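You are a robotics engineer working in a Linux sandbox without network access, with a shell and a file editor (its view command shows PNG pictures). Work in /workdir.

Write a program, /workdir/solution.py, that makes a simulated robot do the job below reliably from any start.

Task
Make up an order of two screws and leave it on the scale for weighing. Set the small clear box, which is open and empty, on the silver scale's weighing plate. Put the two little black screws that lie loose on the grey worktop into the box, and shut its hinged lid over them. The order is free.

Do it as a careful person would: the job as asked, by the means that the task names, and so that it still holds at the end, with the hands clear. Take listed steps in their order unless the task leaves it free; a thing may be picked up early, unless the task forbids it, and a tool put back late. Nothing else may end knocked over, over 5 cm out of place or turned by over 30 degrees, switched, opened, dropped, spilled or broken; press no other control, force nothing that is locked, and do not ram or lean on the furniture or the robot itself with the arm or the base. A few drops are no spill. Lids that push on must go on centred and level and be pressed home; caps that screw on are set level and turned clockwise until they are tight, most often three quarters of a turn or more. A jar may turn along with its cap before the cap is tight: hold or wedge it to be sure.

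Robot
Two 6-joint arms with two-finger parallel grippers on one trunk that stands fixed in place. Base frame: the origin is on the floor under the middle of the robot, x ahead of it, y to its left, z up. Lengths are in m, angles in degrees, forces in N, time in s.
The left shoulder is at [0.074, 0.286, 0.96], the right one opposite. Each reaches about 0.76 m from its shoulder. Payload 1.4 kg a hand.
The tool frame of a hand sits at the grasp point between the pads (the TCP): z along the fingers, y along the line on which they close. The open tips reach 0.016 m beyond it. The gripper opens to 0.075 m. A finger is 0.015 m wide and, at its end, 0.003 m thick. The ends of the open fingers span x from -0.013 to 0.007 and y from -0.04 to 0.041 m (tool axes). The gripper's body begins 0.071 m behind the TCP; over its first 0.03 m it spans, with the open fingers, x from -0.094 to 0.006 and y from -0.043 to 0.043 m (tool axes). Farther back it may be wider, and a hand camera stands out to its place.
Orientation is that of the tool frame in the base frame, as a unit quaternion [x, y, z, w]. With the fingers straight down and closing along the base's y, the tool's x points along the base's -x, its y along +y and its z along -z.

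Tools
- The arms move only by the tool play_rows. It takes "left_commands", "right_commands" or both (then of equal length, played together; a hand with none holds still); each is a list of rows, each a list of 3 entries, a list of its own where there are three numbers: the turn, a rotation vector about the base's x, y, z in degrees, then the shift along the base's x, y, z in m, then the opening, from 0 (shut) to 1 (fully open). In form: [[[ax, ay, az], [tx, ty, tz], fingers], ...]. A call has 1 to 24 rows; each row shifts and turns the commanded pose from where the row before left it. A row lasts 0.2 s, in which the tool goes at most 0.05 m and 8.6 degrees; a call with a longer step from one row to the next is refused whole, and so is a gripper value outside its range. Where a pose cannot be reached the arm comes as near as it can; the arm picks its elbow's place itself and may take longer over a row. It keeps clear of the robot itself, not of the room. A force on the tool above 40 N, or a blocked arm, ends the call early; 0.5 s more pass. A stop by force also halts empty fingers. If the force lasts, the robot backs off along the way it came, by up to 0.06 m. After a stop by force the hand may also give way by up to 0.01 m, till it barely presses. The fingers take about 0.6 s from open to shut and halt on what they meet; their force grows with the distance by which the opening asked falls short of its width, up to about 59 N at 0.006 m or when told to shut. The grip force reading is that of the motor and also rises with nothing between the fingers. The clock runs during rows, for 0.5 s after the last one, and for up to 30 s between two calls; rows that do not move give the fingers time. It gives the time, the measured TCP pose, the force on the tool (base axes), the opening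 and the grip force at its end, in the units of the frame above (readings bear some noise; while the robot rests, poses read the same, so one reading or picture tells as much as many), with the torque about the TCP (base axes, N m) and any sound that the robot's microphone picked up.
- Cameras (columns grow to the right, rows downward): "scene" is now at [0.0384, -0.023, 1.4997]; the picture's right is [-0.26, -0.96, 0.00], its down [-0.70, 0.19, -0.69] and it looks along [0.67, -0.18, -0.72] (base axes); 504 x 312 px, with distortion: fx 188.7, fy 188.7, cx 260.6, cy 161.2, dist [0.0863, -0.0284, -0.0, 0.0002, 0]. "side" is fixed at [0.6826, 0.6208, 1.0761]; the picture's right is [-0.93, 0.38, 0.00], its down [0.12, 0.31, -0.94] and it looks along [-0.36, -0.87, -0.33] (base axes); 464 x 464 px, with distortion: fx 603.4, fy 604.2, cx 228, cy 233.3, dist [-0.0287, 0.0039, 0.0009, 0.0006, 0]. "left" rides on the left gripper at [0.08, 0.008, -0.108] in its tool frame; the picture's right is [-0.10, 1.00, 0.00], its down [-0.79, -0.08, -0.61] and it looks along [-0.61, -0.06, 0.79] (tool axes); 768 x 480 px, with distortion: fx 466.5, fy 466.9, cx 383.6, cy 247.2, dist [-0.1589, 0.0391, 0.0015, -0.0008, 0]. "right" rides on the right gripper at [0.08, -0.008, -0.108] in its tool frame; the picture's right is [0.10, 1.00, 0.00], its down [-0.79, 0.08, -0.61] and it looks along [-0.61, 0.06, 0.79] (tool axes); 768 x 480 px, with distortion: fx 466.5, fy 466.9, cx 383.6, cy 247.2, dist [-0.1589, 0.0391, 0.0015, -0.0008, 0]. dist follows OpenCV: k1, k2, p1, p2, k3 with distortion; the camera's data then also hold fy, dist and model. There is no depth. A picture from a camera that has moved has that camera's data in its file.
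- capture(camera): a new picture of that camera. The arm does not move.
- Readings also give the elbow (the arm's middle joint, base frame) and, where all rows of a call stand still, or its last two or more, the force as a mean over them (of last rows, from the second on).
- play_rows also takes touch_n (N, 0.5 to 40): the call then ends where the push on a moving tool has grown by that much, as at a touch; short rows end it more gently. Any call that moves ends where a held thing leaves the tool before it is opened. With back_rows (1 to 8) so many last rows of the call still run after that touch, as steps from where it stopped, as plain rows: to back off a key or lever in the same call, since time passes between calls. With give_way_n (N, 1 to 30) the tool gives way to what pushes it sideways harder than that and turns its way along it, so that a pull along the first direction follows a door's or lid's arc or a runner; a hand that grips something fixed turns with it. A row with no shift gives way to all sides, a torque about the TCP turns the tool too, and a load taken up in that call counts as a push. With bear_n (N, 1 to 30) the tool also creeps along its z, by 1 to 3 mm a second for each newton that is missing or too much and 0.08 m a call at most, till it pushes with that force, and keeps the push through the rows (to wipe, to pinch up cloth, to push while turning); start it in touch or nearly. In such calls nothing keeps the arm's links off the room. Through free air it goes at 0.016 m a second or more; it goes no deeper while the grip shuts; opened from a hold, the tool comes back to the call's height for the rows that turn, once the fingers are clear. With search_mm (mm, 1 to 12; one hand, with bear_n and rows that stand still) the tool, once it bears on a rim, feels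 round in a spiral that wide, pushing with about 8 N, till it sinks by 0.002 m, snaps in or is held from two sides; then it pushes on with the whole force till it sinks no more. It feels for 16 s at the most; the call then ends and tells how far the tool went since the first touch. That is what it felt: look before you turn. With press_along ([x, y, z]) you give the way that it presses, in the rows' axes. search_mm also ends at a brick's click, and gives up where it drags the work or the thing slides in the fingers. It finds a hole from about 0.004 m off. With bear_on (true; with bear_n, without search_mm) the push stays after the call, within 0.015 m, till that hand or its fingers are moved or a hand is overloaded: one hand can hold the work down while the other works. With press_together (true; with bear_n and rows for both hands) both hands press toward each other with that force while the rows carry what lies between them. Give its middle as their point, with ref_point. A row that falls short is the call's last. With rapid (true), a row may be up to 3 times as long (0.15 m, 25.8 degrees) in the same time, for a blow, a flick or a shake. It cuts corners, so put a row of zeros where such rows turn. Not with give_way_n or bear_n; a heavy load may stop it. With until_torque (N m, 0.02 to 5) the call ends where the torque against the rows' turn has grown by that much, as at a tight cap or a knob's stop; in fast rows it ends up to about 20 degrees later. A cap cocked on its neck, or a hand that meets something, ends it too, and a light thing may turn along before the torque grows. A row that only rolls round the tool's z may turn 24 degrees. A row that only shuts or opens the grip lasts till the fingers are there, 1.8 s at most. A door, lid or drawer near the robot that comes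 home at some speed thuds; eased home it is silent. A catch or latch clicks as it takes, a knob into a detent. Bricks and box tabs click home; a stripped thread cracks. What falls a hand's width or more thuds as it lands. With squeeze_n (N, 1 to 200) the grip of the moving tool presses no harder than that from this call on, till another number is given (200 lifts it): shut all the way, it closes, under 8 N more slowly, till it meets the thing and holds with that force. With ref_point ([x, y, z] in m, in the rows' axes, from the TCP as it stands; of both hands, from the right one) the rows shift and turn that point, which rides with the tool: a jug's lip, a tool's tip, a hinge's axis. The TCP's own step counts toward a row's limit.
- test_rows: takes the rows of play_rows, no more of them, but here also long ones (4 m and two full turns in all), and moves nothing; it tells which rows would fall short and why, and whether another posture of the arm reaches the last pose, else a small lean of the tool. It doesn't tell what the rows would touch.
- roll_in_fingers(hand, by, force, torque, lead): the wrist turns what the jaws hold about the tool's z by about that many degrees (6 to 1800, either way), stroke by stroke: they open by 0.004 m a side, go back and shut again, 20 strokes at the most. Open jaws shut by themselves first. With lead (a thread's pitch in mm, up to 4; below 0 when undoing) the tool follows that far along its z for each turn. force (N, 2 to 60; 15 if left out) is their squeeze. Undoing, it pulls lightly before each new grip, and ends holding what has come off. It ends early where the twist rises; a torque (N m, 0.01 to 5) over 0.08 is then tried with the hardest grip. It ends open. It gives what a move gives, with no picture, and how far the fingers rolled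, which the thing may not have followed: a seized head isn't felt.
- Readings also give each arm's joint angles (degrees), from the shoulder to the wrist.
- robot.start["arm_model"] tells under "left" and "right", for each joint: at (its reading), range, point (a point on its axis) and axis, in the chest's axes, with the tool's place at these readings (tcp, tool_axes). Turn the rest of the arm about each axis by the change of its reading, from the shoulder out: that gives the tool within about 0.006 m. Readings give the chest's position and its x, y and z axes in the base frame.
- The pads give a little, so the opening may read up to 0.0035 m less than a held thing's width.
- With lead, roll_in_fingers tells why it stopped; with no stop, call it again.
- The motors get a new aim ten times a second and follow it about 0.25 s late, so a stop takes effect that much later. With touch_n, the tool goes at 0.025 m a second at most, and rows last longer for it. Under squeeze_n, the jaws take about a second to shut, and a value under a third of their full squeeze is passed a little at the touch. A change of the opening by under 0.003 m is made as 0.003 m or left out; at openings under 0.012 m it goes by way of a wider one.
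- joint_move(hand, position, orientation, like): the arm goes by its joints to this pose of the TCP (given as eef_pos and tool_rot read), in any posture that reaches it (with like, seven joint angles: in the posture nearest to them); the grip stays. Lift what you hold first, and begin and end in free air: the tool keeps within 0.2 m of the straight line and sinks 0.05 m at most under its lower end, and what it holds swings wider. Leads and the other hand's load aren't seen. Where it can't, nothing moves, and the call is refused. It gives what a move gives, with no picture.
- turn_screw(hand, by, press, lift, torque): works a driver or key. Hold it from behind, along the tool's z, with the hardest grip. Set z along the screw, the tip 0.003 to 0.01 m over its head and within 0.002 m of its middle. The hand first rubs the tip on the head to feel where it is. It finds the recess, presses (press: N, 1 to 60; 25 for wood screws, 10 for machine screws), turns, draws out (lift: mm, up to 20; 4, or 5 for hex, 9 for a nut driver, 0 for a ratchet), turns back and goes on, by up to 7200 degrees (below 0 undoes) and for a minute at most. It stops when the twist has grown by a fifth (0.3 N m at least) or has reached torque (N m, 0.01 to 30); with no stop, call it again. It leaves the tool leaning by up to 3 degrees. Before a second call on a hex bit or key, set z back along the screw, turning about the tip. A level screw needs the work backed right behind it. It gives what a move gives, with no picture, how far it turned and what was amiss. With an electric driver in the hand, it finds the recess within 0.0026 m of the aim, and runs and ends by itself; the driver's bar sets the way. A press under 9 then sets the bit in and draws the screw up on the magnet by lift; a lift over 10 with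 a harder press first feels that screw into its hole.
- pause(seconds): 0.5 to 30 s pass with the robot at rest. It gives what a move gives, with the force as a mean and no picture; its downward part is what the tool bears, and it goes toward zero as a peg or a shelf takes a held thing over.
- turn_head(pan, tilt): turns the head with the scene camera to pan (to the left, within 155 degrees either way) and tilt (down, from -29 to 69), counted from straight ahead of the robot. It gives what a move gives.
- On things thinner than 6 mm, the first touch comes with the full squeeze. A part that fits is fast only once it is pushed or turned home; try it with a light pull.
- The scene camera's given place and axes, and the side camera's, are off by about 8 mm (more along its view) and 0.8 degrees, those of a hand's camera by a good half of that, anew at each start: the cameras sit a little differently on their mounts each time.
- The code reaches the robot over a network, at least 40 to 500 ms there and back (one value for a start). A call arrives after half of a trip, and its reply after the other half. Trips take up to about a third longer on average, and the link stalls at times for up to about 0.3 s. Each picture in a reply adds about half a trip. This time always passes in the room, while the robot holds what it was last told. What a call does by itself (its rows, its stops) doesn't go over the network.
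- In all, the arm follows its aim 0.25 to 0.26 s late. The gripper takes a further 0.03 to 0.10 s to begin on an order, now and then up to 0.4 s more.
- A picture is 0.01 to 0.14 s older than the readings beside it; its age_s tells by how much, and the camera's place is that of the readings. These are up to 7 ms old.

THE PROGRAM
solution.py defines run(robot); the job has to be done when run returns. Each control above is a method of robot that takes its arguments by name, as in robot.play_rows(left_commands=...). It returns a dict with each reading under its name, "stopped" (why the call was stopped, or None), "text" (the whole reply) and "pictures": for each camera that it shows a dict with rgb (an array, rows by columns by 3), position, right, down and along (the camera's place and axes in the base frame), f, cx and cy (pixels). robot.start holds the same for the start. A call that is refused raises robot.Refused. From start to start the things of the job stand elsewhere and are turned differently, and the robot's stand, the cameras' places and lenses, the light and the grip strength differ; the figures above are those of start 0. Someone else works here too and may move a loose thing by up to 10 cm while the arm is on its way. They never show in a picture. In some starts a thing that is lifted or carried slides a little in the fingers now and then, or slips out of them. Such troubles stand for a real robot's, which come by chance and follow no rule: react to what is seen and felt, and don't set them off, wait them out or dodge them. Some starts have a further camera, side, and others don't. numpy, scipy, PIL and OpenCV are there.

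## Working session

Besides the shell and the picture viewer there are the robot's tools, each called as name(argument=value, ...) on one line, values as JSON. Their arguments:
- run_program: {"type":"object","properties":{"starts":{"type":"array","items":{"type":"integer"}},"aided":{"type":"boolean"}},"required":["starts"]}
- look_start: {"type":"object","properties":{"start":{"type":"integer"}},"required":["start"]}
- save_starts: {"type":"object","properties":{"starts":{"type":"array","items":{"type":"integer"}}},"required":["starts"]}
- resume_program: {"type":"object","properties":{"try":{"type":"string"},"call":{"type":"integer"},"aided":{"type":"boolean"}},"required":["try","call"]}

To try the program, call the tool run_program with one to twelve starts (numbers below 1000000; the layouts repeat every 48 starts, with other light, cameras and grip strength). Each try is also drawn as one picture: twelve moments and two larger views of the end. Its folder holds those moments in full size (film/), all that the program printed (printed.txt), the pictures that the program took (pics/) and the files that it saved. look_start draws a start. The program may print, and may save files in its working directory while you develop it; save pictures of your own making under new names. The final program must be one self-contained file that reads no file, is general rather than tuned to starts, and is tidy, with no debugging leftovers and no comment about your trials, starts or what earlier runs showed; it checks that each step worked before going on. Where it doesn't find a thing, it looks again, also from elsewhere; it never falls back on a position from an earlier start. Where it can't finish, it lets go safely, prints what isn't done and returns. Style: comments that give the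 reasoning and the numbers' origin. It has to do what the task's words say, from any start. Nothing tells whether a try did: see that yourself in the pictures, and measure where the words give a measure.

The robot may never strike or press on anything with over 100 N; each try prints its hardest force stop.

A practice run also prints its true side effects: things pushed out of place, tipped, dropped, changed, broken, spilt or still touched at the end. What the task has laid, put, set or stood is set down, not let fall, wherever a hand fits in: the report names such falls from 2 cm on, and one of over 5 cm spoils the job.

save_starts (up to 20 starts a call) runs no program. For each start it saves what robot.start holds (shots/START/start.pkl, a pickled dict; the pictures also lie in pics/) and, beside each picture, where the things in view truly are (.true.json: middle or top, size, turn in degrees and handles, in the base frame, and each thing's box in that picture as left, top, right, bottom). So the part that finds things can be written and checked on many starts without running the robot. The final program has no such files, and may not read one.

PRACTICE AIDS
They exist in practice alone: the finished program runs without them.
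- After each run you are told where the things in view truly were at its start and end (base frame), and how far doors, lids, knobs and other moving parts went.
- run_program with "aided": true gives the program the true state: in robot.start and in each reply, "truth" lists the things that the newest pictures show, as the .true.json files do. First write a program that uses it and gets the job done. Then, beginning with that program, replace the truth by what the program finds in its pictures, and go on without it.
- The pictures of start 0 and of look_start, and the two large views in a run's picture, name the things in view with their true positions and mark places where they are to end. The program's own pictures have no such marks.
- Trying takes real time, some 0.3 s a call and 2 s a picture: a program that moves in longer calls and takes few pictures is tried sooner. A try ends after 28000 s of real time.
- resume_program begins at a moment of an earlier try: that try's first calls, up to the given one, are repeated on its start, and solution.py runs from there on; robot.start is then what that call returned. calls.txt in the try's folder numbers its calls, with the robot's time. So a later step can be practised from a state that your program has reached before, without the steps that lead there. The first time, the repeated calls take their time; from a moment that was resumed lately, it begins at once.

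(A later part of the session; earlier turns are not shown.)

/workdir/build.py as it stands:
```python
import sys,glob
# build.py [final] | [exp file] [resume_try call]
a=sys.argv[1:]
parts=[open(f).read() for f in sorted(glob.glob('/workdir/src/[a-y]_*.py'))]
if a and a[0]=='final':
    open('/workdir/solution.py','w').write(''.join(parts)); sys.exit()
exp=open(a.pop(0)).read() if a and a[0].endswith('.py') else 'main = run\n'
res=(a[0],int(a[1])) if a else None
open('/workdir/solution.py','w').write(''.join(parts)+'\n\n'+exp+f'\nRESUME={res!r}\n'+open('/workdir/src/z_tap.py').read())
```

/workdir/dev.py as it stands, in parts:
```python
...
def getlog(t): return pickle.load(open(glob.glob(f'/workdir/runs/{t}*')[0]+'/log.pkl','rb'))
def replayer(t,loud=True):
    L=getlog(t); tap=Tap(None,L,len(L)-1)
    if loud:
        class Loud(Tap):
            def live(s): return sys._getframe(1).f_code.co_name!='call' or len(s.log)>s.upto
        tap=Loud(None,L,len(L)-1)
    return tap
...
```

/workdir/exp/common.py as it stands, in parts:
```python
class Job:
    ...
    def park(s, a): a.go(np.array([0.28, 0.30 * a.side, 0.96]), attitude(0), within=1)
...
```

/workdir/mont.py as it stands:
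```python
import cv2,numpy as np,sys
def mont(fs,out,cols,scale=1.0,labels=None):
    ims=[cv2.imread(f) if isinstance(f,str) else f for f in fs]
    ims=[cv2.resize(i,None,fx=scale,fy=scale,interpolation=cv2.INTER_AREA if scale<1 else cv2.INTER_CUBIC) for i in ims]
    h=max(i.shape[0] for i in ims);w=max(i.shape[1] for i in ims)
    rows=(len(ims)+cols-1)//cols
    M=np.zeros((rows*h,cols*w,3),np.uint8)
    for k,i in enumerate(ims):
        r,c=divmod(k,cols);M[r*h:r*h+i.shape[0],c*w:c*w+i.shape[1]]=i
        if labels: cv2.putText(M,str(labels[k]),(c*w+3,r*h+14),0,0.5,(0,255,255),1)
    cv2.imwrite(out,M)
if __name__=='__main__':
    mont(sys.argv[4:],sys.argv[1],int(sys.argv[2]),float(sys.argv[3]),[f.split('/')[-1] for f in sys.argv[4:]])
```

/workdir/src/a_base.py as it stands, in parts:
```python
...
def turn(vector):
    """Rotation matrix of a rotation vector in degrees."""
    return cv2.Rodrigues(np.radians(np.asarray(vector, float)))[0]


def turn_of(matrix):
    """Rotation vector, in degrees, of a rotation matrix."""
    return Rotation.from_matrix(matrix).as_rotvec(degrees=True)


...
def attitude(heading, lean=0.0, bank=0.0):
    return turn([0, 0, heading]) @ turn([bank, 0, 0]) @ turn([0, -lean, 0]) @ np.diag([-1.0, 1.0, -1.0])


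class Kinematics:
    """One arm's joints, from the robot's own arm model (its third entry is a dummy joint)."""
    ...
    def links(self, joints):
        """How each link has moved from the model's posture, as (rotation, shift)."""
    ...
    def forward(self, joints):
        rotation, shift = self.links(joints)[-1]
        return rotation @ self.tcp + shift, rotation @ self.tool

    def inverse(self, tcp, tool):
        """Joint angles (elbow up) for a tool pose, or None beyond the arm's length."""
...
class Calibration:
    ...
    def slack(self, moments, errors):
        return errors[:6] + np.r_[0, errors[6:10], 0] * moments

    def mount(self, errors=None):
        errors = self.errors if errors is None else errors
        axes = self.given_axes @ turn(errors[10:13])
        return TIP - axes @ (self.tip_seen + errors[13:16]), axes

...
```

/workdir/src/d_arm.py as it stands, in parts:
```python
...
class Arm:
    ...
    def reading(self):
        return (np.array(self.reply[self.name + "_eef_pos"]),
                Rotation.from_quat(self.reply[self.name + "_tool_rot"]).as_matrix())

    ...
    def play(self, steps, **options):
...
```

View /workdir/v/a.png

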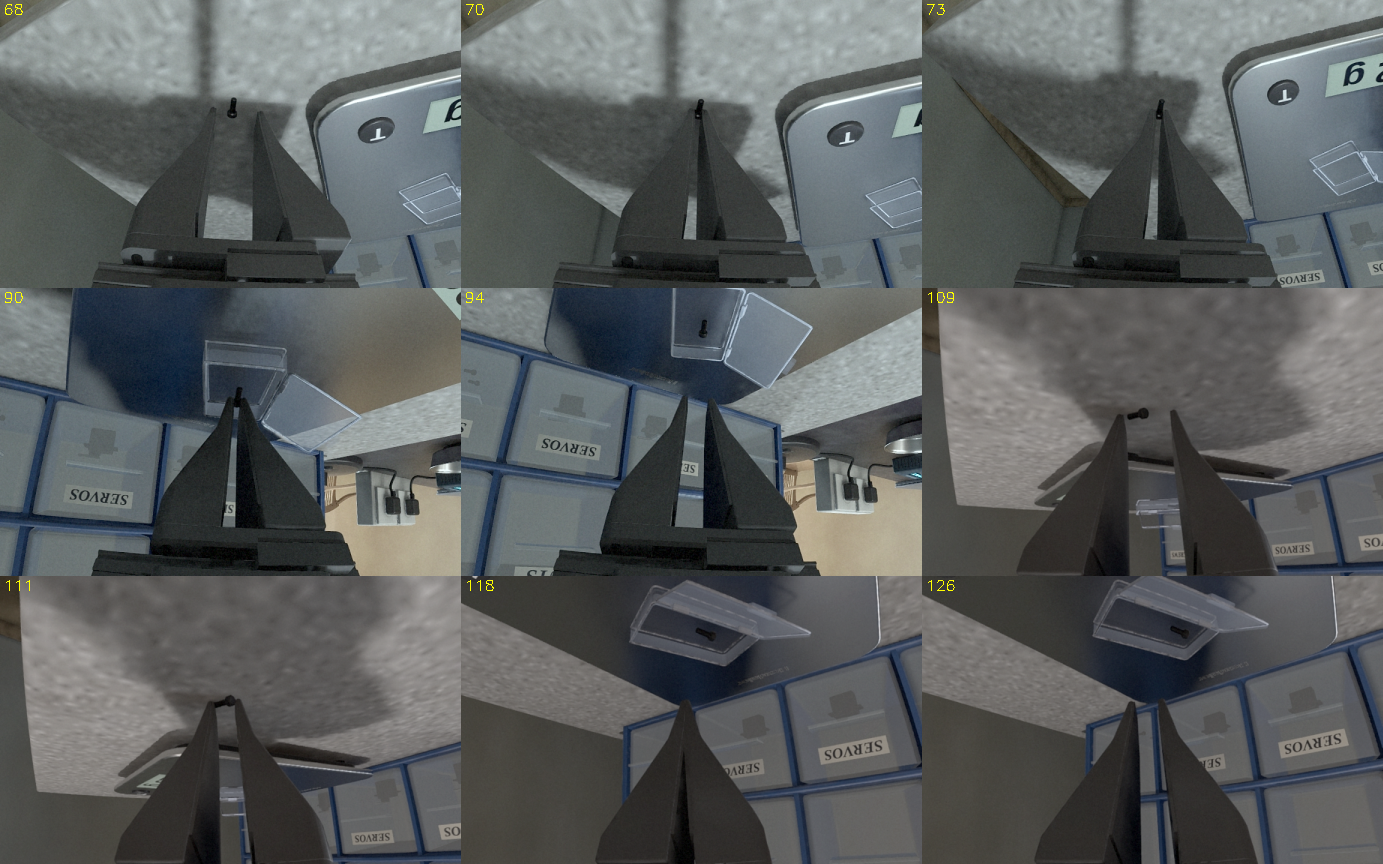

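View /workdir/runs/012_start8/film.png

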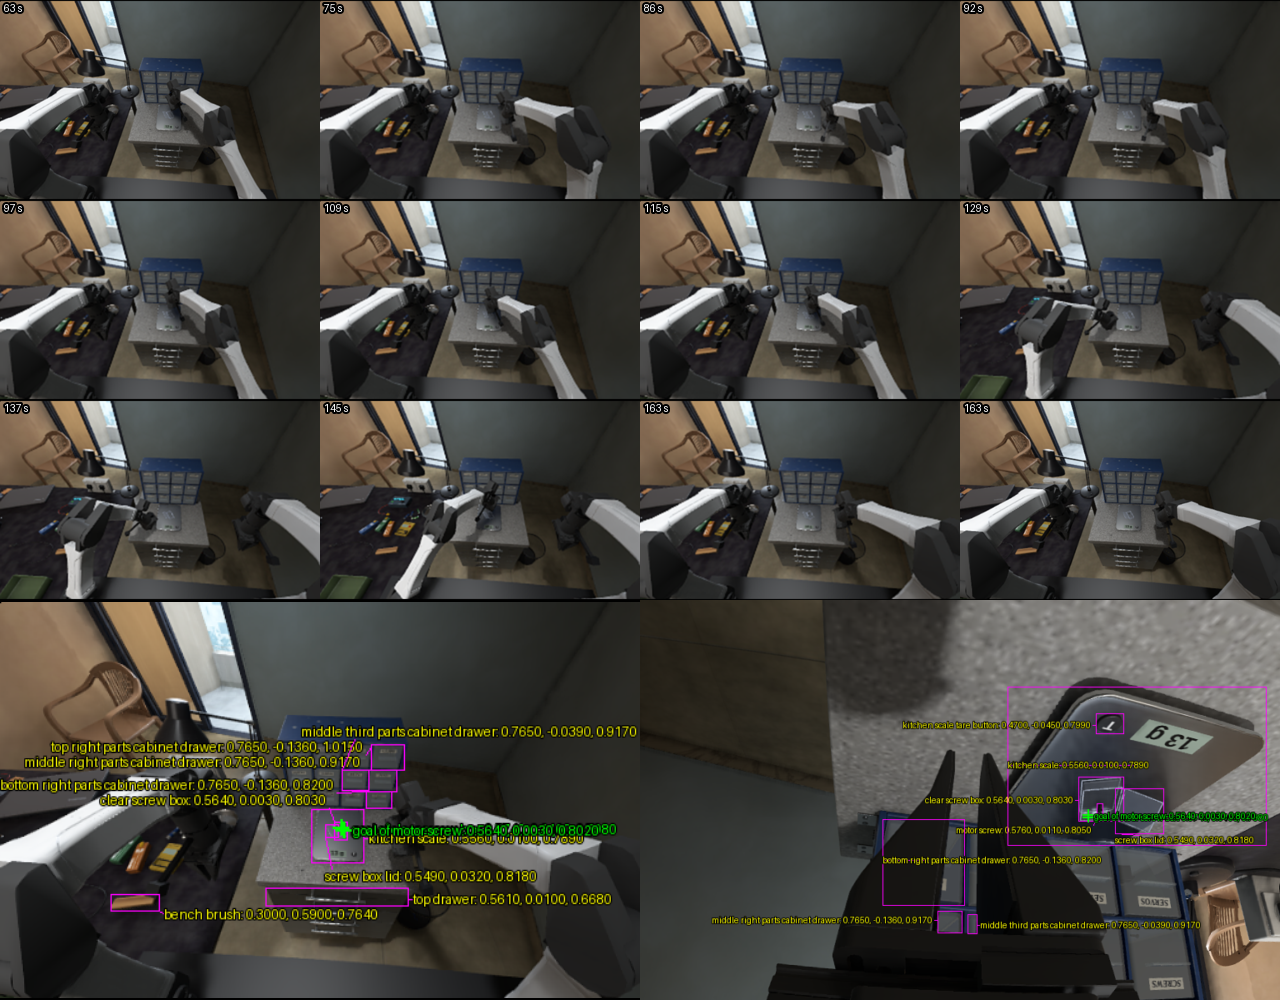

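```bash
cd /workdir; cat > t3.py <<'EOF'
exec(open('dev.py').read())
import matplotlib; 
EOF
python3 -c "import matplotlib" 2>&1; cat > t3.py <<'EOF'
exec(open('dev.py').read())
def rpose(r,h): return np.array(r[h+'_eef_pos']),Rotation.from_quat(r[h+'_tool_rot']).as_matrix()
L=getlog(sys.argv[1]); h=sys.argv[2]; s=L[0][2]
K=Kinematics(s['arm_model'][h],np.array(s['chest position']))
t,R=rpose(s,h); qp=K.inverse(t,R)
for k,(n,kw,r) in enumerate(L):
    if n=='play_rows' and h+'_commands' in kw:
        for w,d,g in kw[h+'_commands']: t=t+d; R=turn(w)@R
        if r['stopped']: t,R=rpose(r,h); print('STOP')
        q=K.inverse(*rpose(r,h)); qc=K.inverse(t,R)
        if qc is None: continue
        print(k,'dq',np.array2string(q-qp,formatter={'float':lambda x:f'{x:6.2f}'}),'lag',np.array2string(qc-q,formatter={'float':lambda x:f'{x:6.2f}'}),(t-rpose(r,h)[0])*1000); qp=q
EOF
python3 t3.py 012 right
```

```text
Traceback (most recent call last):
  File "<string>", line 1, in <module>
    import matplotlib
ModuleNotFoundError: No module named 'matplotlib'
2 dq [-21.74  12.26  -2.64  -4.54  -1.22 -21.44] lag [ -0.28   0.35  -0.47  -0.16  -0.36  -0.41] [ 2.78  0.1  -0.19]
4 dq [ -4.41  -0.06   6.37 -26.52   3.43  -4.79] lag [ -0.21   0.00   0.68  -0.48   0.36  -0.45] [-0.66 -2.99 -3.08]
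6 dq [ 13.64  18.92 -28.25  24.58  -1.68  -0.75] lag [  0.20   0.39  -0.41   0.12  -0.27  -0.35] [ 0.05  2.06 -0.88]
8 dq [-25.74 -36.89  42.05  -5.61  -0.80 -11.50] lag [  0.02  -0.53   0.43   0.59  -0.13  -0.07] [-4.44  0.36  0.82]
16 dq [ 23.55  29.93 -13.79 -41.45  12.38  22.98] lag [  0.33   1.16  -0.96  -0.13   0.35   0.44] [ 3.11  3.47 -3.55]
17 dq [ -2.47  14.95 -13.20  -2.52  -0.46  -1.85] lag [  0.05   0.88  -0.56  -0.54   0.09  -0.07] [ 2.95  1.34 -3.89]
19 dq [ -0.57   1.00   1.43  -4.19  -0.59  -0.49] lag [ -0.09   0.78   0.45  -0.24  -0.17  -0.29] [-3.3  -1.83 -8.95]
20 dq [ -0.16   0.10   1.30  -0.08  -0.25  -0.21] lag [ -0.08   0.60   0.17   0.12  -0.17  -0.32] [-2.85 -1.51 -6.21]
21 dq [  0.05  -0.12   0.30  -0.17   0.02   0.04] lag [ -0.11   0.49  -0.36   0.64  -0.20  -0.38] [-1.6  -1.28 -3.16]
22 dq [ -0.05   0.03  -0.52   0.93  -0.18  -0.44] lag [ -0.08   0.36  -0.38   0.24  -0.05   0.00] [ 0.45 -0.45 -1.42]
23 dq [  0.04   0.05  -0.04  -0.08   0.13   0.36] lag [ -0.10   0.18  -0.36  -0.09  -0.03   0.03] [ 2.1  -0.02  0.42]
24 dq [ -0.04  -0.01  -0.13  -0.64  -0.10  -0.09] lag [ -0.08   0.03  -0.22   0.23   0.09   0.15] [ 0.55 -0.69  0.67]
25 dq [  0.19   0.03   0.91  -1.71   0.04   0.22] lag [ -0.24   0.95  -0.08   0.22   0.17   0.04] [-1.98 -3.59 -8.08]
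26 dq [ -0.23   0.96   0.14   0.03  -0.01   0.00] lag [ -0.18   0.96  -0.14   0.19   0.27  -0.08] [-1.82 -3.3  -7.72]
28 dq [  0.01   0.06  -0.18   0.00   0.02  -0.12] lag [ -0.20   0.90   0.04   0.19   0.25   0.04] [-2.62 -3.6  -8.12]
30 dq [ -0.06  -0.36  -2.15   5.43  -0.03  -0.01] lag [ -0.18  -1.46  -0.23  -0.04   0.17   0.06] [ 5.58 -0.13 13.75]
31 dq [ -0.01  -2.87  -0.14  -0.44  -0.02   0.02] lag [ -0.16  -0.68  -0.78   0.31   0.10   0.07] [ 4.78 -0.05  9.82]
32 dq [  0.01   0.12  -1.35   1.10  -0.04   0.12] lag [ -0.15  -0.20   0.26  -0.51   0.08  -0.05] [ 1.47 -1.18  0.99]
33 dq [ -0.05  -0.05   0.98  -1.07   0.02  -0.07] lag [ -0.08   0.35   0.31  -0.24   0.04  -0.10] [-1.13 -1.41 -4.34]
34 dq [  0.06  -0.00   0.46  -0.29   0.06  -0.06] lag [ -0.07   0.91  -0.13   0.31  -0.06  -0.09] [-2.33 -1.44 -7.56]
36 dq [  8.11  17.74 -31.64  12.51 -10.86 -20.40] lag [  0.30   1.10  -1.35   0.74  -0.13  -0.26] [-1.13  3.05 -4.06]
37 dq [  0.12   0.40  -0.96   0.40  -0.60  -0.24] lag [  0.36   1.03  -1.65   0.74  -0.07  -0.15] [-0.12  4.24 -1.66]
38 dq [  0.01   0.14  -1.44   0.54  -0.06  -0.03] lag [  0.41   0.81  -0.49   0.17   0.05  -0.00] [-2.31  3.33 -5.46]
39 dq [  0.09  -0.08   1.81  -1.00   0.00   0.15] lag [  0.37   0.67  -1.13   0.61   0.17  -0.00] [-0.71  3.32 -0.96]
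40 dq [  0.06   0.12  -1.51   0.98   0.28   0.10] lag [  0.26   0.41  -0.26   0.07   0.01  -0.11] [-1.3   2.22 -2.65]
41 dq [ -0.12  -0.23   1.08  -0.76  -0.12  -0.23] lag [  0.28   0.37  -0.45   0.27  -0.03   0.02] [-1.4   2.61 -1.45]
43 dq [  0.12   0.12   0.06  -0.27   0.06  -0.01] lag [  0.16   0.41   0.10  -0.22  -0.08   0.03] [-1.4   1.41 -4.35]
44 dq [  0.00  -0.14   0.88  -1.01  -0.06  -0.01] lag [  0.16   0.73  -0.20   0.04  -0.03   0.04] [-1.7   1.01 -6.05]
45 dq [ -0.04  -0.04   1.11  -1.07  -0.02  -0.03] lag [  0.19   0.96  -0.76   0.37  -0.01   0.07] [-1.3   1.61 -5.55]
46 dq [ -0.02   0.24  -0.22  -0.26  -0.06  -0.00] lag [  0.21   0.93  -0.03  -0.09   0.05   0.07] [-2.6   0.91 -8.85]
47 dq [  0.01  -0.01   0.51  -0.74   0.05  -0.03] lag [  0.20   1.16  -0.05  -0.05  -0.00   0.10] [ -3.2    0.61 -11.05]
49 dq [  0.04   0.32  -0.52   0.35   0.14   0.15] lag [  0.16   0.83   0.47  -0.41  -0.14  -0.05] [ -3.3    0.41 -10.35]
51 dq [  0.03   1.06  -9.51   9.80   0.03  -0.01] lag [  0.22   0.51  -0.88   0.79   0.18   0.10] [-1.47  1.22 -1.01]
52 dq [ -0.03   0.61  -4.34   3.11  -0.00  -0.09] lag [  0.31   0.11   1.06  -0.61   0.50   0.34] [-2.44  0.94 -6.38]
53 dq [  0.07  -0.30   2.24  -1.39   0.34   0.38] lag [  0.34   0.06   0.68  -0.59   0.48   0.19] [-1.41  1.75 -3.74]
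55 dq [  0.81 -34.63  54.46 -12.82   7.84  16.89] lag [  0.25  -0.54   0.46  -0.27   0.12   0.40] [-1.34  1.37  1.86]
56 dq [ -3.73   6.35  -9.42  15.71   2.95  32.00] lag [ -0.36   0.52  -0.36   0.47   0.04   0.18] [ 0.43 -2.83 -2.23]
57 dq [ -0.22   3.59   4.65  -7.48   0.02   0.42] lag [ -0.30   0.63   0.48  -0.24  -0.11  -0.01] [-2.23 -3.19 -6.43]
58 dq [ -0.10   0.19   0.72  -0.58  -0.30  -0.16] lag [ -0.13   0.53   0.65  -0.41   0.04  -0.05] [-2.68 -2.56 -6.34]
60 dq [ -0.65   2.08   0.75  -2.95   0.07  -0.55] lag [ -0.18   0.63   0.31  -0.35  -0.05  -0.37] [-1.58 -2.23 -5.64]
61 dq [ -0.01   0.14  -0.00  -0.18  -0.03  -0.37] lag [ -0.21   0.52   0.07  -0.16  -0.12  -0.30] [-0.69 -1.81 -3.94]
62 dq [  0.01  -0.05   0.23  -0.43   0.05  -0.01] lag [ -0.25   0.46  -0.40   0.46  -0.24  -0.23] [-0.29 -1.58 -1.75]
63 dq [ -0.05   0.03  -0.24   0.80   0.00   0.12] lag [ -0.25   0.39  -0.63   0.28  -0.35  -0.28] [ 1.71 -0.26 -0.25]
64 dq [ -0.04   0.07  -0.27   0.04  -0.19  -0.15] lag [ -0.21   0.25  -0.59   0.07  -0.28  -0.17] [2.71 0.36 0.65]
65 dq [ -0.05  -0.00  -0.41   0.01  -0.15  -0.07] lag [ -0.12   0.11  -0.15  -0.16  -0.06   0.01] [ 1.5  -0.11 -0.16]
66 dq [  0.01   0.24   0.84  -2.14   0.12   0.29] lag [ -0.04   0.72   0.22  -0.01   0.04  -0.10] [-2.95 -1.92 -6.07]
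67 dq [  0.01   0.17   0.08   0.07   0.03  -0.10] lag [  0.03   1.18   0.48   0.09   0.11  -0.11] [ -6.21  -3.12 -10.38]
69 dq [  0.14  -0.09   0.12   0.68   0.77  -0.08] lag [ -0.12   1.27   0.35  -0.59  -0.66  -0.03] [ -3.61  -0.52 -10.38]
71 dq [  0.12  -0.98  -2.03   5.21  -0.75   0.11] lag [ -0.12  -0.71  -0.48   0.20  -0.63  -0.02] [3.06 2.46 6.95]
72 dq [ -0.22  -1.66  -1.28   0.82  -0.31  -0.03] lag [  0.09  -0.75  -0.44   0.31  -0.28   0.03] [2.02 2.65 7.29]
74 dq [  0.04  -2.57  -3.84   6.16   0.05   0.01] lag [  0.05  -0.35  -1.00   0.70  -0.33   0.02] [2.06 2.48 6.85]
75 dq [  5.06  22.12 -35.93 -12.06 -10.10 -47.22] lag [  0.31   1.03  -0.93   0.09   0.12  -0.23] [ 0.03  3.2  -4.93]
76 dq [  0.35   0.32   0.86  -1.67   0.58  -0.13] lag [  0.38   0.95   0.29  -0.17   0.43  -0.31] [ -3.2    1.02 -11.11]
77 dq [  0.06   0.16   1.76  -0.90   0.45  -0.10] lag [  0.39   0.73  -0.29   0.49   0.28  -0.29] [-3.33  1.53 -6.39]
78 dq [  0.04   0.29  -1.00   1.30  -0.01   0.08] lag [  0.36   0.15   0.24  -0.21   0.15  -0.37] [-1.96  2.35 -2.67]
79 dq [  0.03   0.03  -0.05  -0.48  -0.05  -0.25] lag [  0.29  -0.44   0.81  -0.41   0.06  -0.19] [-2.19  1.87  0.25]
81 dq [  0.08  -0.38   5.09  -5.33   0.01   0.16] lag [  0.32   0.11   0.80  -0.57   0.06  -0.04] [-3.01  1.82 -5.02]
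82 dq [  0.01  -0.06   0.89  -1.00  -0.08   0.00] lag [  0.33   0.70  -0.04   0.25   0.13   0.12] [-3.62  1.47 -7.18]
83 dq [ -0.01   0.46  -0.62   0.68  -0.04  -0.05] lag [  0.35   0.81  -0.25   0.38   0.24   0.32] [-3.53  1.62 -7.24]
84 dq [  0.04   0.88   0.90  -1.64   0.24   0.47] lag [  0.33   0.85   0.29  -0.30   0.11   0.06] [-3.63  1.52 -9.76]
85 dq [ -0.01   0.07   0.15  -0.62  -0.10  -0.27] lag [  0.32   0.78   0.74  -0.39   0.08   0.06] [ -5.03   0.62 -11.67]
86 dq [  0.00  -0.06   0.45  -1.13  -0.01   0.08] lag [  0.30   0.78   0.74   0.64   0.06  -0.01] [ -8.42  -1.58 -13.38]
87 dq [  0.05   0.14  -0.45   0.83   0.13   0.04] lag [  0.24   0.64   1.20   0.83  -0.09  -0.12] [-10.52  -3.18 -15.  ]
88 dq [  0.03  -0.22   0.48  -0.39   0.01  -0.12] lag [  0.15   0.73   1.16   1.41  -0.24  -0.13] [-12.31  -4.88 -16.61]
89 dq [ -0.13  -0.21   0.38  -0.30  -0.18  -0.19] lag [  0.18   1.03   0.76   2.29  -0.21   0.06] [-14.51  -5.68 -18.52]
91 dq [  0.03   0.01   0.32   0.05   0.04   0.05] lag [  0.16   1.02   0.44   2.24  -0.25   0.01] [-12.91  -4.98 -16.42]
92 dq [ -0.02  -0.21  -5.08  10.46  -0.10   0.08] lag [  0.14  -0.81  -1.06   0.81  -0.19   0.04] [ 1.67  3.33 12.94]
93 dq [  0.07  -1.25  -2.59  -0.43  -0.09   0.10] lag [  0.06  -0.67  -1.27   0.38  -0.01  -0.03] [ 3.65  2.94 13.9 ]
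95 dq [ -7.70 -44.71  57.74  -4.58   3.75   8.96] lag [ -0.26  -0.54   0.15   0.87   0.25   0.38] [-2.76 -3.56  1.72]
96 dq [-24.75 -14.13   2.03  39.49  -5.45 -11.73] lag [ -0.01  -0.57   0.05   0.25  -0.02  -0.36] [-1.4  -0.22  2.03]
129 dq [ 23.89  13.92   0.37 -39.23   5.02  11.82] lag [  0.39   0.19  -0.42  -0.49   0.42  -0.09] [3.3  2.79 1.45]
```

```bash
cd /workdir; cat > exp/e6.py <<'EOF'
exec(open('/workdir/exp/common.py').read())
def main(robot):
    j = Job(robot); a = j.arms['right']; j.park(j.arms['left']); K = a.kinematics
    t, R = a.reading()
    def to(q, n):
        nonlocal t, R
        t1, R1 = K.forward(q); a.play([(turn_of(R1 @ R.T) / n, (t1 - t) / n)] * n); t, R = t1, R1
        return K.inverse(*a.reading())
    tool = attitude(15, 28); q0 = K.inverse(np.array([0.52, -0.12, 0.86]), tool); to(q0, 10)
    for jn, step in ((1, 0.3), (2, 0.3), (3, 0.3), (0, 0.12)):
        q = q0.copy(); out = []
        for d in [1] * 8 + [-1] * 14 + [1] * 6:
            q[jn] += d * step; out.append(to(q, 1) - q0)
        print('J', jn, 'cmd', np.cumsum([1] * 8 + [-1] * 14 + [1] * 6) * step); np.set_printoptions(precision=2)
        print(np.array(out)[:, jn])
    for n in (1, 4, 12):
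        for d in (1, -1, 1, -1):
            q = q0 + d * np.array([0.6, 1.5, 1.5, 1.5, 1, 1]); r = to(q, n); a.reply = robot.pause(seconds=2)
            print(n, d, q - r, q - K.inverse(*a.reading()))
EOF
python3 build.py exp/e6.py
```

```text
(no output)
```

run_program(starts=[8], aided=true)

```text
start 8: the program crashed; ended at 113 s after 117 calls; force stops 0; side effects: none; picture: runs/013_start8/film.png
truly, at the start (base frame, m): clear screw box middle [0.55, -0.114, 0.785], turned -5.0 degrees; kitchen scale pan top [0.574, 0.01, 0.798], turned -90.0 degrees; motor screw middle [0.447, -0.112, 0.783], turned 153.0 degrees; screw box top [0.55, -0.114, 0.784], turned -5.0 degrees; motor screw middle [0.452, 0.131, 0.783], turned -107.0 degrees; screw box lid middle [0.553, -0.082, 0.8], turned to 150.0 degrees (shut 0.0, open 150.0); kitchen scale tare button middle [0.47, -0.045, 0.799], slid to -0.0 (shut 0.0, open 0.002); kitchen scale middle [0.556, 0.01, 0.789], turned -90.0 degrees; top drawer middle [0.561, 0.01, 0.668], slid to 0.0 (shut 0.0, open 0.365)
truly, at the end (base frame, m): clear screw box middle [0.55, -0.114, 0.785], turned -5.0 degrees; kitchen scale pan top [0.574, 0.01, 0.798], turned -90.0 degrees; motor screw middle [0.447, -0.112, 0.783], turned 153.0 degrees; screw box top [0.55, -0.114, 0.784], turned -5.0 degrees; motor screw middle [0.452, 0.131, 0.783], turned -107.0 degrees; screw box lid middle [0.553, -0.082, 0.8], turned to 150.0 degrees (shut 0.0, open 150.0); kitchen scale tare button middle [0.47, -0.045, 0.799], slid to -0.0 (shut 0.0, open 0.002); kitchen scale middle [0.556, 0.01, 0.789], turned -90.0 degrees; top drawer middle [0.561, 0.01, 0.668], slid to 0.0 (shut 0.0, open 0.365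); motor screw middle [0.738, -0.136, 0.795], turned -70.0 degrees; small servo middle [0.747, -0.041, 0.806], turned -80.0 degrees; bottom right parts cabinet drawer middle [0.765, -0.136, 0.82], slid to 0.0 (shut 0.0, open 0.125); motor screw middle [0.763, -0.136, 0.795], turned -70.0 degrees; middle right parts cabinet drawer middle [0.765, -0.136, 0.917], slid to 0.0 (shut 0.0, open 0.125); bottom third parts cabinet drawer middle [0.765, -0.039, 0.82], slid to 0.0 (shut 0.0, open 0.125); middle third parts cabinet drawer middle [0.765, -0.039, 0.917], slid to 0.0 (shut 0.0, open 0.125)
truly, parts that move: screw box lid turns from 0 (shut) to 150 (open) degrees: 150 at the start, 150 to 150 on the way, 150 at the end; kitchen scale tare button slides from 0 (shut) to 2 (open) mm: -0 at the start, -0 to -0 on the way, -0 at the end; top drawer slides from 0 (shut) to 365 (open) mm: 0 at the start, 0 to 0 on the way, 0 at the end; sprung minus contact slides from 0 (shut) to 5 (open) mm: -0 at the start, -0 to -0 on the way, -0 at the end; test button slides from 0 (shut) to 3 (open) mm: -0 at the start, -0 to -0 on the way, -0 at the end; bottom right parts cabinet drawer slides from 0 (shut) to 125 (open) mm: 0 at the start, 0 to 0 on the way, 0 at the end; middle right parts cabinet drawer slides from 0 (shut) to 125 (open) mm: 0 at the start, 0 to 0 on the way, 0 at the end; bottom third parts cabinet drawer slides from 0 (shut) to 125 (open) mm: 0 at the start, 0 to 0 on the way, 0 at the end
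1.44  1.35  1.34  1.28  1.37  1.35  0.68  0.66  0.29 -0.01  0.   -0.7  -0.64 -0.83 -0.73 -0.66 -0.71 -0.71 -0.68]
J 2 cmd [ 0.3  0.6  0.9  1.2  1.5  1.8  2.1  2.4  2.1  1.8  1.5  1.2  0.9  0.6  0.3  0.  -0.3 -0.6 -0.9 -1.2 -1.5 -1.8 -1.5 -1.2 -0.9 -0.6 -0.3  0. ]
[ 0.28  0.37  0.86  1.06  1.49  1.66  2.02  2.13  1.97  2.05  1.57  1.47  1.32  1.43  1.    0.76  0.42  0.36  0.11 -0.78 -0.78 -1.41 -1.44 -1.43 -1.27 -0.54 -0.22  0.08]
J 3 cmd [ 0.3  0.6  0.9  1.2  1.5  1.8  2.1  2.4  2.1  1.8  1.5  1.2  0.9  0.6  0.3  0.  -0.3 -0.6 -0.9 -1.2 -1.5 -1.8 -1.5 -1.2 -0.9 -0.6 -0.3  0. ]
[-0.31  0.56  0.51  0.46  1.35  1.28  1.38  1.62  1.48  1.58  1.58  1.36  1.17  0.93  0.38  0.2  -0.15 -0.17 -0.66 -1.25 -1.67 -1.84 -1.84 -1.47 -1.41 -0.69 -0.47 -0.52]
J 0 cmd [ 0.12  0.24  0.36  0.48  0.6   0.72  0.84  0.96  0.84  0.72  0.6   0.48  0.36  0.24  0.12  0.   -0.12 -0.24 -0.36 -0.48 -0.6  -0.72 -0.6  -0.48 -0.36 -0.24 -0.12  0.  ]
[ 0.01  0.17  0.24  0.26  0.33  0.58  0.65  0.81  0.79  0.74  0.58  0.49  0.51  0.44  0.47  0.32  0.18  0.14 -0.07 -0.2  -0.33 -0.4  -0.37 -0.32 -0.3  -0.17 -0.19 -0.12]
1 1 [0.24 0.69 0.51 0.12 0.27 0.18] [0.28 0.65 0.49 0.09 0.42 0.18]
Traceback (most recent call last):
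  File "solution.py", line 796, in run
    try: main(tap)
         ~~~~^^^^^
  File "solution.py", line 748, in main
    q = q0 + d * np.array([0.6, 1.5, 1.5, 1.5, 1, 1]); r = to(q, n); a.reply = robot.pause(seconds=2)
                                                           ~~^^^^^^
  File "solution.py", line 737, in to
    t1, R1 = K.forward(q); a.play([(turn_of(R1 @ R.T) / n, (t1 - t) / n)] * n); t, R = t1, R1
                           ~~~~~~^^^^^^^^^^^^^^^^^^^^^^^^^^^^^^^^^^^^^^^^^^^^^
  File "solution.py", line 698, in play
    self.reply = self.robot.play_rows(**{self.name + "_commands": rows[first:first + 24]}, **options)
                 ~~~~~~~~~~~~~~~~~~~~^^^^^^^^^^^^^^^^^^^^^^^^^^^^^^^^^^^^^^^^^^^^^^^^^^^^^^^^^^^^^^^^
  File "solution.py", line 772, in call
    reply = getattr(self.robot, name)(**kw)
Refused: row 1 steps farther than a row can; nothing moved
```

```bash
cd /workdir; cat > t3.py <<'EOF'
exec(open('dev.py').read())
def rpose(r,h): return np.array(r[h+'_eef_pos']),Rotation.from_quat(r[h+'_tool_rot']).as_matrix()
def jac(K,q):
    M=K.links(q); t=K.forward(q)[0]
    ax=np.array([M[j][0]@K.axes[j] for j in range(6)]); pt=np.array([M[j][0]@K.points[j]+M[j][1] for j in range(6)])
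    return np.c_[np.cross(ax,t-pt),ax]
for T,h in (('013','right'),('012','right'),('012','left'),('007','right')):
    L=getlog(T); s=L[0][2]
    K=Kinematics(s['arm_model'][h],np.array(s['chest position']))
    t,R=rpose(s,h); A=[];B=[];Q=[];C=[]
    for k,(n,kw,r) in enumerate(L):
        if n=='play_rows' and h+'_commands' in kw:
            for w,d,g in kw[h+'_commands']: t=t+d; R=turn(w)@R
            if r['stopped']: t,R=rpose(r,h); continue
            q=K.inverse(*rpose(r,h)); qc=K.inverse(t,R)
            if qc is None: continue
            A.append(qc-q); B.append(-jac(K,q)@np.r_[r[h+'_contact_force'],r[h+'_ft_torque']]); Q.append(q); C.append(qc)
    A,B,Q,C=map(np.array,(A,B,Q,C))
    print(T,h,len(A))
    for j in range(6):
        p=np.polyfit(B[:,j],A[:,j],1); print('  J',j,'deg/Nm',p,'resid',np.std(A[:,j]-np.polyval(p,B[:,j])).round(2),'tau range',np.percentile(B[:,j],[5,50,95]))
    if T=='013':
        for i in range(1,30): print(C[i]-C[0],Q[i]-C[0],B[i])
EOF
python3 t3.py
```

```text
013 right 114
  J 0 deg/Nm [ 0.11 -0.11] resid 0.12 tau range [-0.45 -0.07  0.43]
  J 1 deg/Nm [0.3  0.18] resid 0.37 tau range [-0.91  0.01  0.95]
  J 2 deg/Nm [ 0.06 -0.24] resid 0.24 tau range [-1.77 -0.05  1.6 ]
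  J 3 deg/Nm [0.12 0.18] resid 0.23 tau range [-1.22 -0.03  1.04]
  J 4 deg/Nm [-0.03 -0.03] resid 0.1 tau range [-0.15  0.01  0.15]
  J 5 deg/Nm [ 0.27 -0.19] resid 0.08 tau range [-0.09 -0.02  0.06]
[ 0.   0.3 -0.   0.  -0.   0. ] [ 0.43 -0.58  0.47  0.27  0.4   0.53] [ 0.04 -0.1  -0.96 -0.86 -0.04 -0.06]
[ 0.   0.6 -0.   0.  -0.   0. ] [ 0.33 -0.17  0.32  0.01  0.35  0.44] [-0.46  0.33 -0.73 -0.79  0.11 -0.04]
[ 0.   0.9 -0.   0.  -0.   0. ] [ 0.28 -0.06  0.31 -0.08  0.35  0.52] [-0.61  0.93  0.25 -0.21  0.22 -0.1 ]
[ 0.   1.2 -0.   0.  -0.   0. ] [ 0.25  0.26  0.62 -0.4   0.07  0.23] [-0.16  1.4   1.74  0.88  0.01 -0.02]
[ 0.   1.5 -0.   0.  -0.   0. ] [ 0.25  0.77  0.34  0.07 -0.01  0.16] [ 0.15 -0.09  0.01  0.03 -0.05  0.1 ]
[ 0.   1.8 -0.   0.  -0.   0. ] [ 0.14  1.02  0.22 -0.06 -0.03  0.17] [ 0.02  0.28 -0.92 -0.96  0.    0.04]
[ 0.   2.1 -0.   0.  -0.   0. ] [ 0.16  1.39  0.38 -0.08 -0.02  0.24] [-0.03 -0.67 -1.54 -1.09 -0.03  0.04]
[ 0.   2.4 -0.   0.  -0.   0. ] [ 0.19  1.45  0.34 -0.12 -0.01  0.25] [-0.36  0.83  0.54  0.08  0.11 -0.07]
[ 0.   2.1 -0.   0.  -0.   0. ] [ 0.18  1.46  0.38 -0.18 -0.01  0.24] [ 0.26  0.   -0.92 -0.81 -0.09  0.01]
[ 0.   1.8 -0.   0.  -0.   0. ] [ 0.17  1.44  0.4  -0.29  0.01  0.22] [ 0.02 -0.08 -0.55 -0.45  0.   -0.04]
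[ 0.   1.5 -0.   0.  -0.   0. ] [ 0.16  1.35  0.57 -0.36  0.01  0.21] [-0.38 -0.83 -1.45 -0.89  0.14 -0.07]
[ 0.   1.2 -0.   0.  -0.   0. ] [ 0.16  1.34  0.56 -0.34  0.01  0.21] [ 0.18 -0.54 -0.72 -0.4  -0.06 -0.03]
[ 0.   0.9 -0.   0.  -0.   0. ] [ 0.15  1.28  0.34 -0.07  0.    0.21] [-0.3  -0.94 -1.09 -0.54  0.13 -0.06]
[ 0.   0.6 -0.   0.  -0.   0. ] [0.24 1.37 0.08 0.13 0.15 0.26] [ 0.78 -0.67 -0.44 -0.11 -0.21  0.06]
[ 0.   0.3 -0.   0.  -0.   0. ] [ 0.11  1.35  0.09  0.09 -0.13  0.19] [-0.07 -1.2  -1.12 -0.42  0.03 -0.02]
[-0.  0.  0. -0. -0. -0.] [ 0.15  0.68  0.38 -0.4  -0.14  0.18] [-0.05 -0.04  1.03  0.92  0.01 -0.02]
[-0.  -0.3  0.  -0.   0.  -0. ] [ 0.09  0.66  0.16 -0.03 -0.19  0.15] [-0.11 -0.67 -0.19  0.14  0.02 -0.02]
[-0.  -0.6  0.  -0.   0.  -0. ] [ 0.18  0.29  0.12 -0.21  0.01  0.26] [-0.07 -0.08  1.27  1.16  0.03 -0.06]
[-0.  -0.9  0.  -0.   0.  -0. ] [ 0.14 -0.01  0.24 -0.28 -0.07  0.23] [ 0.32 -0.89 -0.08  0.31 -0.12  0.02]
[-0.  -1.2  0.  -0.   0.  -0. ] [ 0.23  0.   -0.04  0.16  0.14  0.16] [ 0.52 -1.08 -1.06 -0.44 -0.15  0.03]
[-0.  -1.5  0.  -0.   0.  -0. ] [ 0.07 -0.7   0.18 -0.23 -0.02  0.23] [-0.3  -0.59 -0.15  0.11  0.12 -0.07]
[-0.  -1.8  0.  -0.   0.  -0. ] [ 0.16 -0.64 -0.01  0.25  0.02  0.2 ] [-0.08 -0.89 -0.76 -0.24  0.04 -0.03]
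[-0.  -1.5  0.  -0.   0.  -0. ] [ 0.12 -0.83  0.18  0.02 -0.05  0.18] [-0.08 -0.    1.08  0.94  0.04 -0.08]
[-0.  -1.2  0.  -0.   0.  -0. ] [ 0.29 -0.73  0.1  -0.22  0.19  0.26] [-0.27 -0.39 -0.74 -0.44  0.16  0.02]
[-0.  -0.9  0.  -0.   0.  -0. ] [ 0.09 -0.66 -0.03 -0.06 -0.01  0.25] [-0.11  0.37  0.46  0.25  0.03 -0.05]
[-0.  -0.6  0.  -0.   0.  -0. ] [ 0.11 -0.71  0.09 -0.27  0.03  0.24] [-0.22  0.3   0.53  0.33  0.06 -0.02]
[-0.  -0.3  0.  -0.   0.  -0. ] [ 0.08 -0.71  0.2  -0.24 -0.02  0.24] [-0.06  0.15  0.25  0.16  0.02 -0.04]
[-0.  0.  0. -0. -0. -0.] [ 0.18 -0.68  0.2  -0.23  0.22  0.15] [-0.15  0.01 -0.57 -0.52  0.08 -0.01]
[-0.   0.   0.3  0.  -0.  -0. ] [ 0.19 -0.61  0.28 -0.28  0.12  0.32] [ 0.13 -0.01 -1.31 -1.15 -0.02  0.06]
012 right 71
  J 0 deg/Nm [0.37 0.06] resid 0.19 tau range [-0.49  0.08  0.53]
  J 1 deg/Nm [0.29 0.33] resid 0.51 tau range [-1.4   0.42  1.6 ]
  J 2 deg/Nm [ 0.11 -0.09] resid 0.59 tau range [-2.56  0.47  2.33]
  J 3 deg/Nm [0.01 0.16] resid 0.56 tau range [-2.04  0.13  1.81]
  J 4 deg/Nm [0.07 0.  ] resid 0.22 tau range [-0.16 -0.02  0.17]
  J 5 deg/Nm [ 0.34 -0.05] resid 0.19 tau range [-0.14  0.01  0.14]
012 left 29
  J 0 deg/Nm [0.18 0.03] resid 0.13 tau range [-0.37 -0.01  0.29]
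  J 1 deg/Nm [0.12 0.34] resid 0.65 tau range [-1.45  0.21  1.63]
  J 2 deg/Nm [ 0.28 -0.2 ] resid 0.47 tau range [-2.2  -0.04  2.43]
  J 3 deg/Nm [-0.17  0.11] resid 0.39 tau range [-1.55 -0.16  1.59]
  J 4 deg/Nm [ 0.41 -0.13] resid 0.38 tau range [-0.15 -0.    0.19]
  J 5 deg/Nm [1.38 0.04] resid 0.28 tau range [-0.2  -0.02  0.07]
007 right 54
  J 0 deg/Nm [0.21 0.06] resid 0.15 tau range [-0.37 -0.04  0.37]
  J 1 deg/Nm [ 0.58 -0.12] resid 0.82 tau range [-0.73  0.24  2.66]
  J 2 deg/Nm [0.19 0.04] resid 0.59 tau range [-1.89  0.37  1.5 ]
  J 3 deg/Nm [0.55 0.04] resid 1.34 tau range [-1.34 -0.15  1.08]
  J 4 deg/Nm [0.01 0.04] resid 0.17 tau range [-0.14  0.01  0.17]
  J 5 deg/Nm [ 0.56 -0.09] resid 0.15 tau range [-0.08 -0.02  0.08]
```

```bash
cd /workdir; cat > t2.py <<'EOF'
exec(open('dev.py').read()); exec(open('exp/e5.py').read())
tap=replayer('012',False)
J=[]
_J=Job
class Job(_J):
    def __init__(s,r): _J.__init__(s,r); J.append(s)
import io,contextlib
with contextlib.redirect_stdout(io.StringIO()): main(tap)
j=J[0]; V=iter(j.map.views); L=tap.log
def rpose(r,h): return np.array(r[h+'_eef_pos']),Rotation.from_quat(r[h+'_tool_rot']).as_matrix()
q={h:a.kinematics.inverse(*rpose(L[0][2],h)) for h,a in j.arms.items()}; st={h:np.zeros(6) for h in q}
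for k,(n,kw,r) in enumerate(L):
    if n=='play_rows':
        for h,a in j.arms.items():
            qq=a.kinematics.inverse(*rpose(r,h)); st[h]=np.clip(st[h]+qq-q[h],-0.15,0.15); q[h]=qq
    if n=='capture':
        v=next(V); c=v.calibration; h=kw['camera']; p,ax=c.mount(); tool=v.axes@ax.T; qt=c.kinematics.inverse(v.place-tool@p,tool)
        print(k,h[0],v.matches,'state',st[h][[0,4,5]],'res',qt-v.joints-c.slack(v.moments,c.errors),'mom',v.moments[[4,5]])
EOF
python3 t2.py 2>&1 | tail -40
```

```text
3 r 785 state [-0.15 -0.15 -0.15] res [ 0.02  0.07 -0.18  0.04  0.14 -0.03] mom [0.01 0.  ]
5 r 1858 state [-0.15  0.15 -0.15] res [-0.01  0.03 -0.12  0.14 -0.21 -0.09] mom [-0.02 -0.  ]
7 r 3131 state [ 0.15 -0.15 -0.15] res [-0.09 -0.07  0.06 -0.02  0.19  0.12] mom [-0.01 -0.  ]
10 l 2161 state [ 0.15 -0.15  0.15] res [-0.08 -0.09  0.07 -0.16  0.06  0.14] mom [0.01 0.  ]
12 l 1261 state [-0.15  0.15 -0.15] res [ 0.18 -0.06 -0.04  0.21 -0.26  0.11] mom [-0.02 -0.  ]
14 l 2997 state [ 0.15 -0.15 -0.15] res [ 0.07  0.04 -0.27  0.12  0.22  0.28] mom [-0.01 -0.  ]
18 r 576 state [-0.15 -0.15 -0.15] res [ 0.11  0.04 -0.05 -0.01 -0.1  -0.01] mom [-0.1 -0. ]
27 r 177 state [-0.15 -0.09  0.15] res [ 0.15 -0.02  0.06 -0.1  -0.06  0.01] mom [-0.09 -0.  ]
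29 r 216 state [-0.14 -0.07  0.03] res [ 0.13 -0.05  0.04 -0.04 -0.09  0.01] mom [-0.09 -0.  ]
35 r 671 state [-0.09 -0.07  0.02] res [ 0.05  0.02 -0.05 -0.04 -0.16 -0.02] mom [-0.09 -0.  ]
42 r 87 state [ 0.03  0.01 -0.13] res [-0.04 -0.01  0.06 -0.02  0.12  0.03] mom [ 0. -0.]
48 r 69 state [ 0.11 -0.02 -0.15] res [-0.06 -0.15  0.21 -0.09  0.1   0.02] mom [ 0. -0.]
50 r 69 state [ 0.15  0.12 -0.  ] res [-0.07 -0.25  0.38 -0.21  0.07 -0.01] mom [ 0. -0.]
54 r 215 state [0.15 0.15 0.15] res [-0.02  0.13 -0.24  0.07  0.1   0.05] mom [ 0. -0.]
59 r 132 state [-0.15 -0.15 -0.01] res [ 0.06  0.09 -0.06  0.03 -0.05 -0.01] mom [-0.1 -0. ]
68 r 110 state [-0.13  0.01  0.04] res [-0.01  0.    0.02 -0.05 -0.07 -0.03] mom [-0.09 -0.  ]
70 r 138 state [ 0.01  0.15 -0.04] res [-0.13 -0.06  0.12 -0.17 -0.07 -0.08] mom [-0.1 -0. ]
73 r 163 state [-0.09 -0.15  0.04] res [-0.1  -0.01  0.13 -0.11 -0.08 -0.09] mom [-0.09 -0.  ]
80 r 87 state [ 0.15  0.09 -0.15] res [-0.02  0.01 -0.03  0.05  0.09  0.08] mom [-0.01 -0.  ]
90 r 115 state [ 0.02 -0.03 -0.15] res [ 0.02 -0.1   0.18 -0.25  0.07  0.03] mom [-0.01 -0.  ]
94 r 182 state [ 0.09 -0.15  0.07] res [ 0.01  0.08  0.03  0.01  0.03 -0.04] mom [-0.01 -0.  ]
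100 l 467 state [-0.15 -0.15 -0.15] res [ 0.05 -0.03  0.11 -0.02 -0.06 -0.15] mom [ 0.12 -0.  ]
109 l 398 state [ 0.03 -0.15  0.05] res [-0.18 -0.07  0.04  0.08 -0.08 -0.22] mom [ 0.11 -0.  ]
111 l 400 state [ 0.01 -0.15  0.  ] res [-0.16 -0.12  0.02  0.15 -0.11 -0.25] mom [ 0.12 -0.  ]
114 l 497 state [ 0.1  -0.04 -0.15] res [-0.24  0.05  0.17 -0.08 -0.15 -0.15] mom [ 0.12 -0.  ]
118 l 267 state [ 0.07 -0.04  0.15] res [ 0.03  0.28 -0.52  0.3  -0.01 -0.08] mom [-0.01 -0.  ]
122 l 129 state [0.14 0.15 0.15] res [ 0.04  0.15 -0.32  0.19  0.1  -0.03] mom [-0.02 -0.  ]
126 l 275 state [ 0.01 -0.15 -0.05] res [ 0.11  0.38 -0.56  0.35  0.06 -0.07] mom [-0.01 -0.  ]
```

```bash
cd /workdir; python3 - <<'EOF'
import cv2,numpy as np,glob
from mont import mont
ims=[]
for n in (1,3,7,16,18,24,31,45,40):
    im=cv2.imread(f'shots/{n}/pics/000_scene.png'); ims.append((255*(im/255.)**0.7).astype(np.uint8))
mont(ims,'v/a.png',3,1.0,(1,3,7,16,18,24,31,45,40))
EOF
```

```text
(no output)
```

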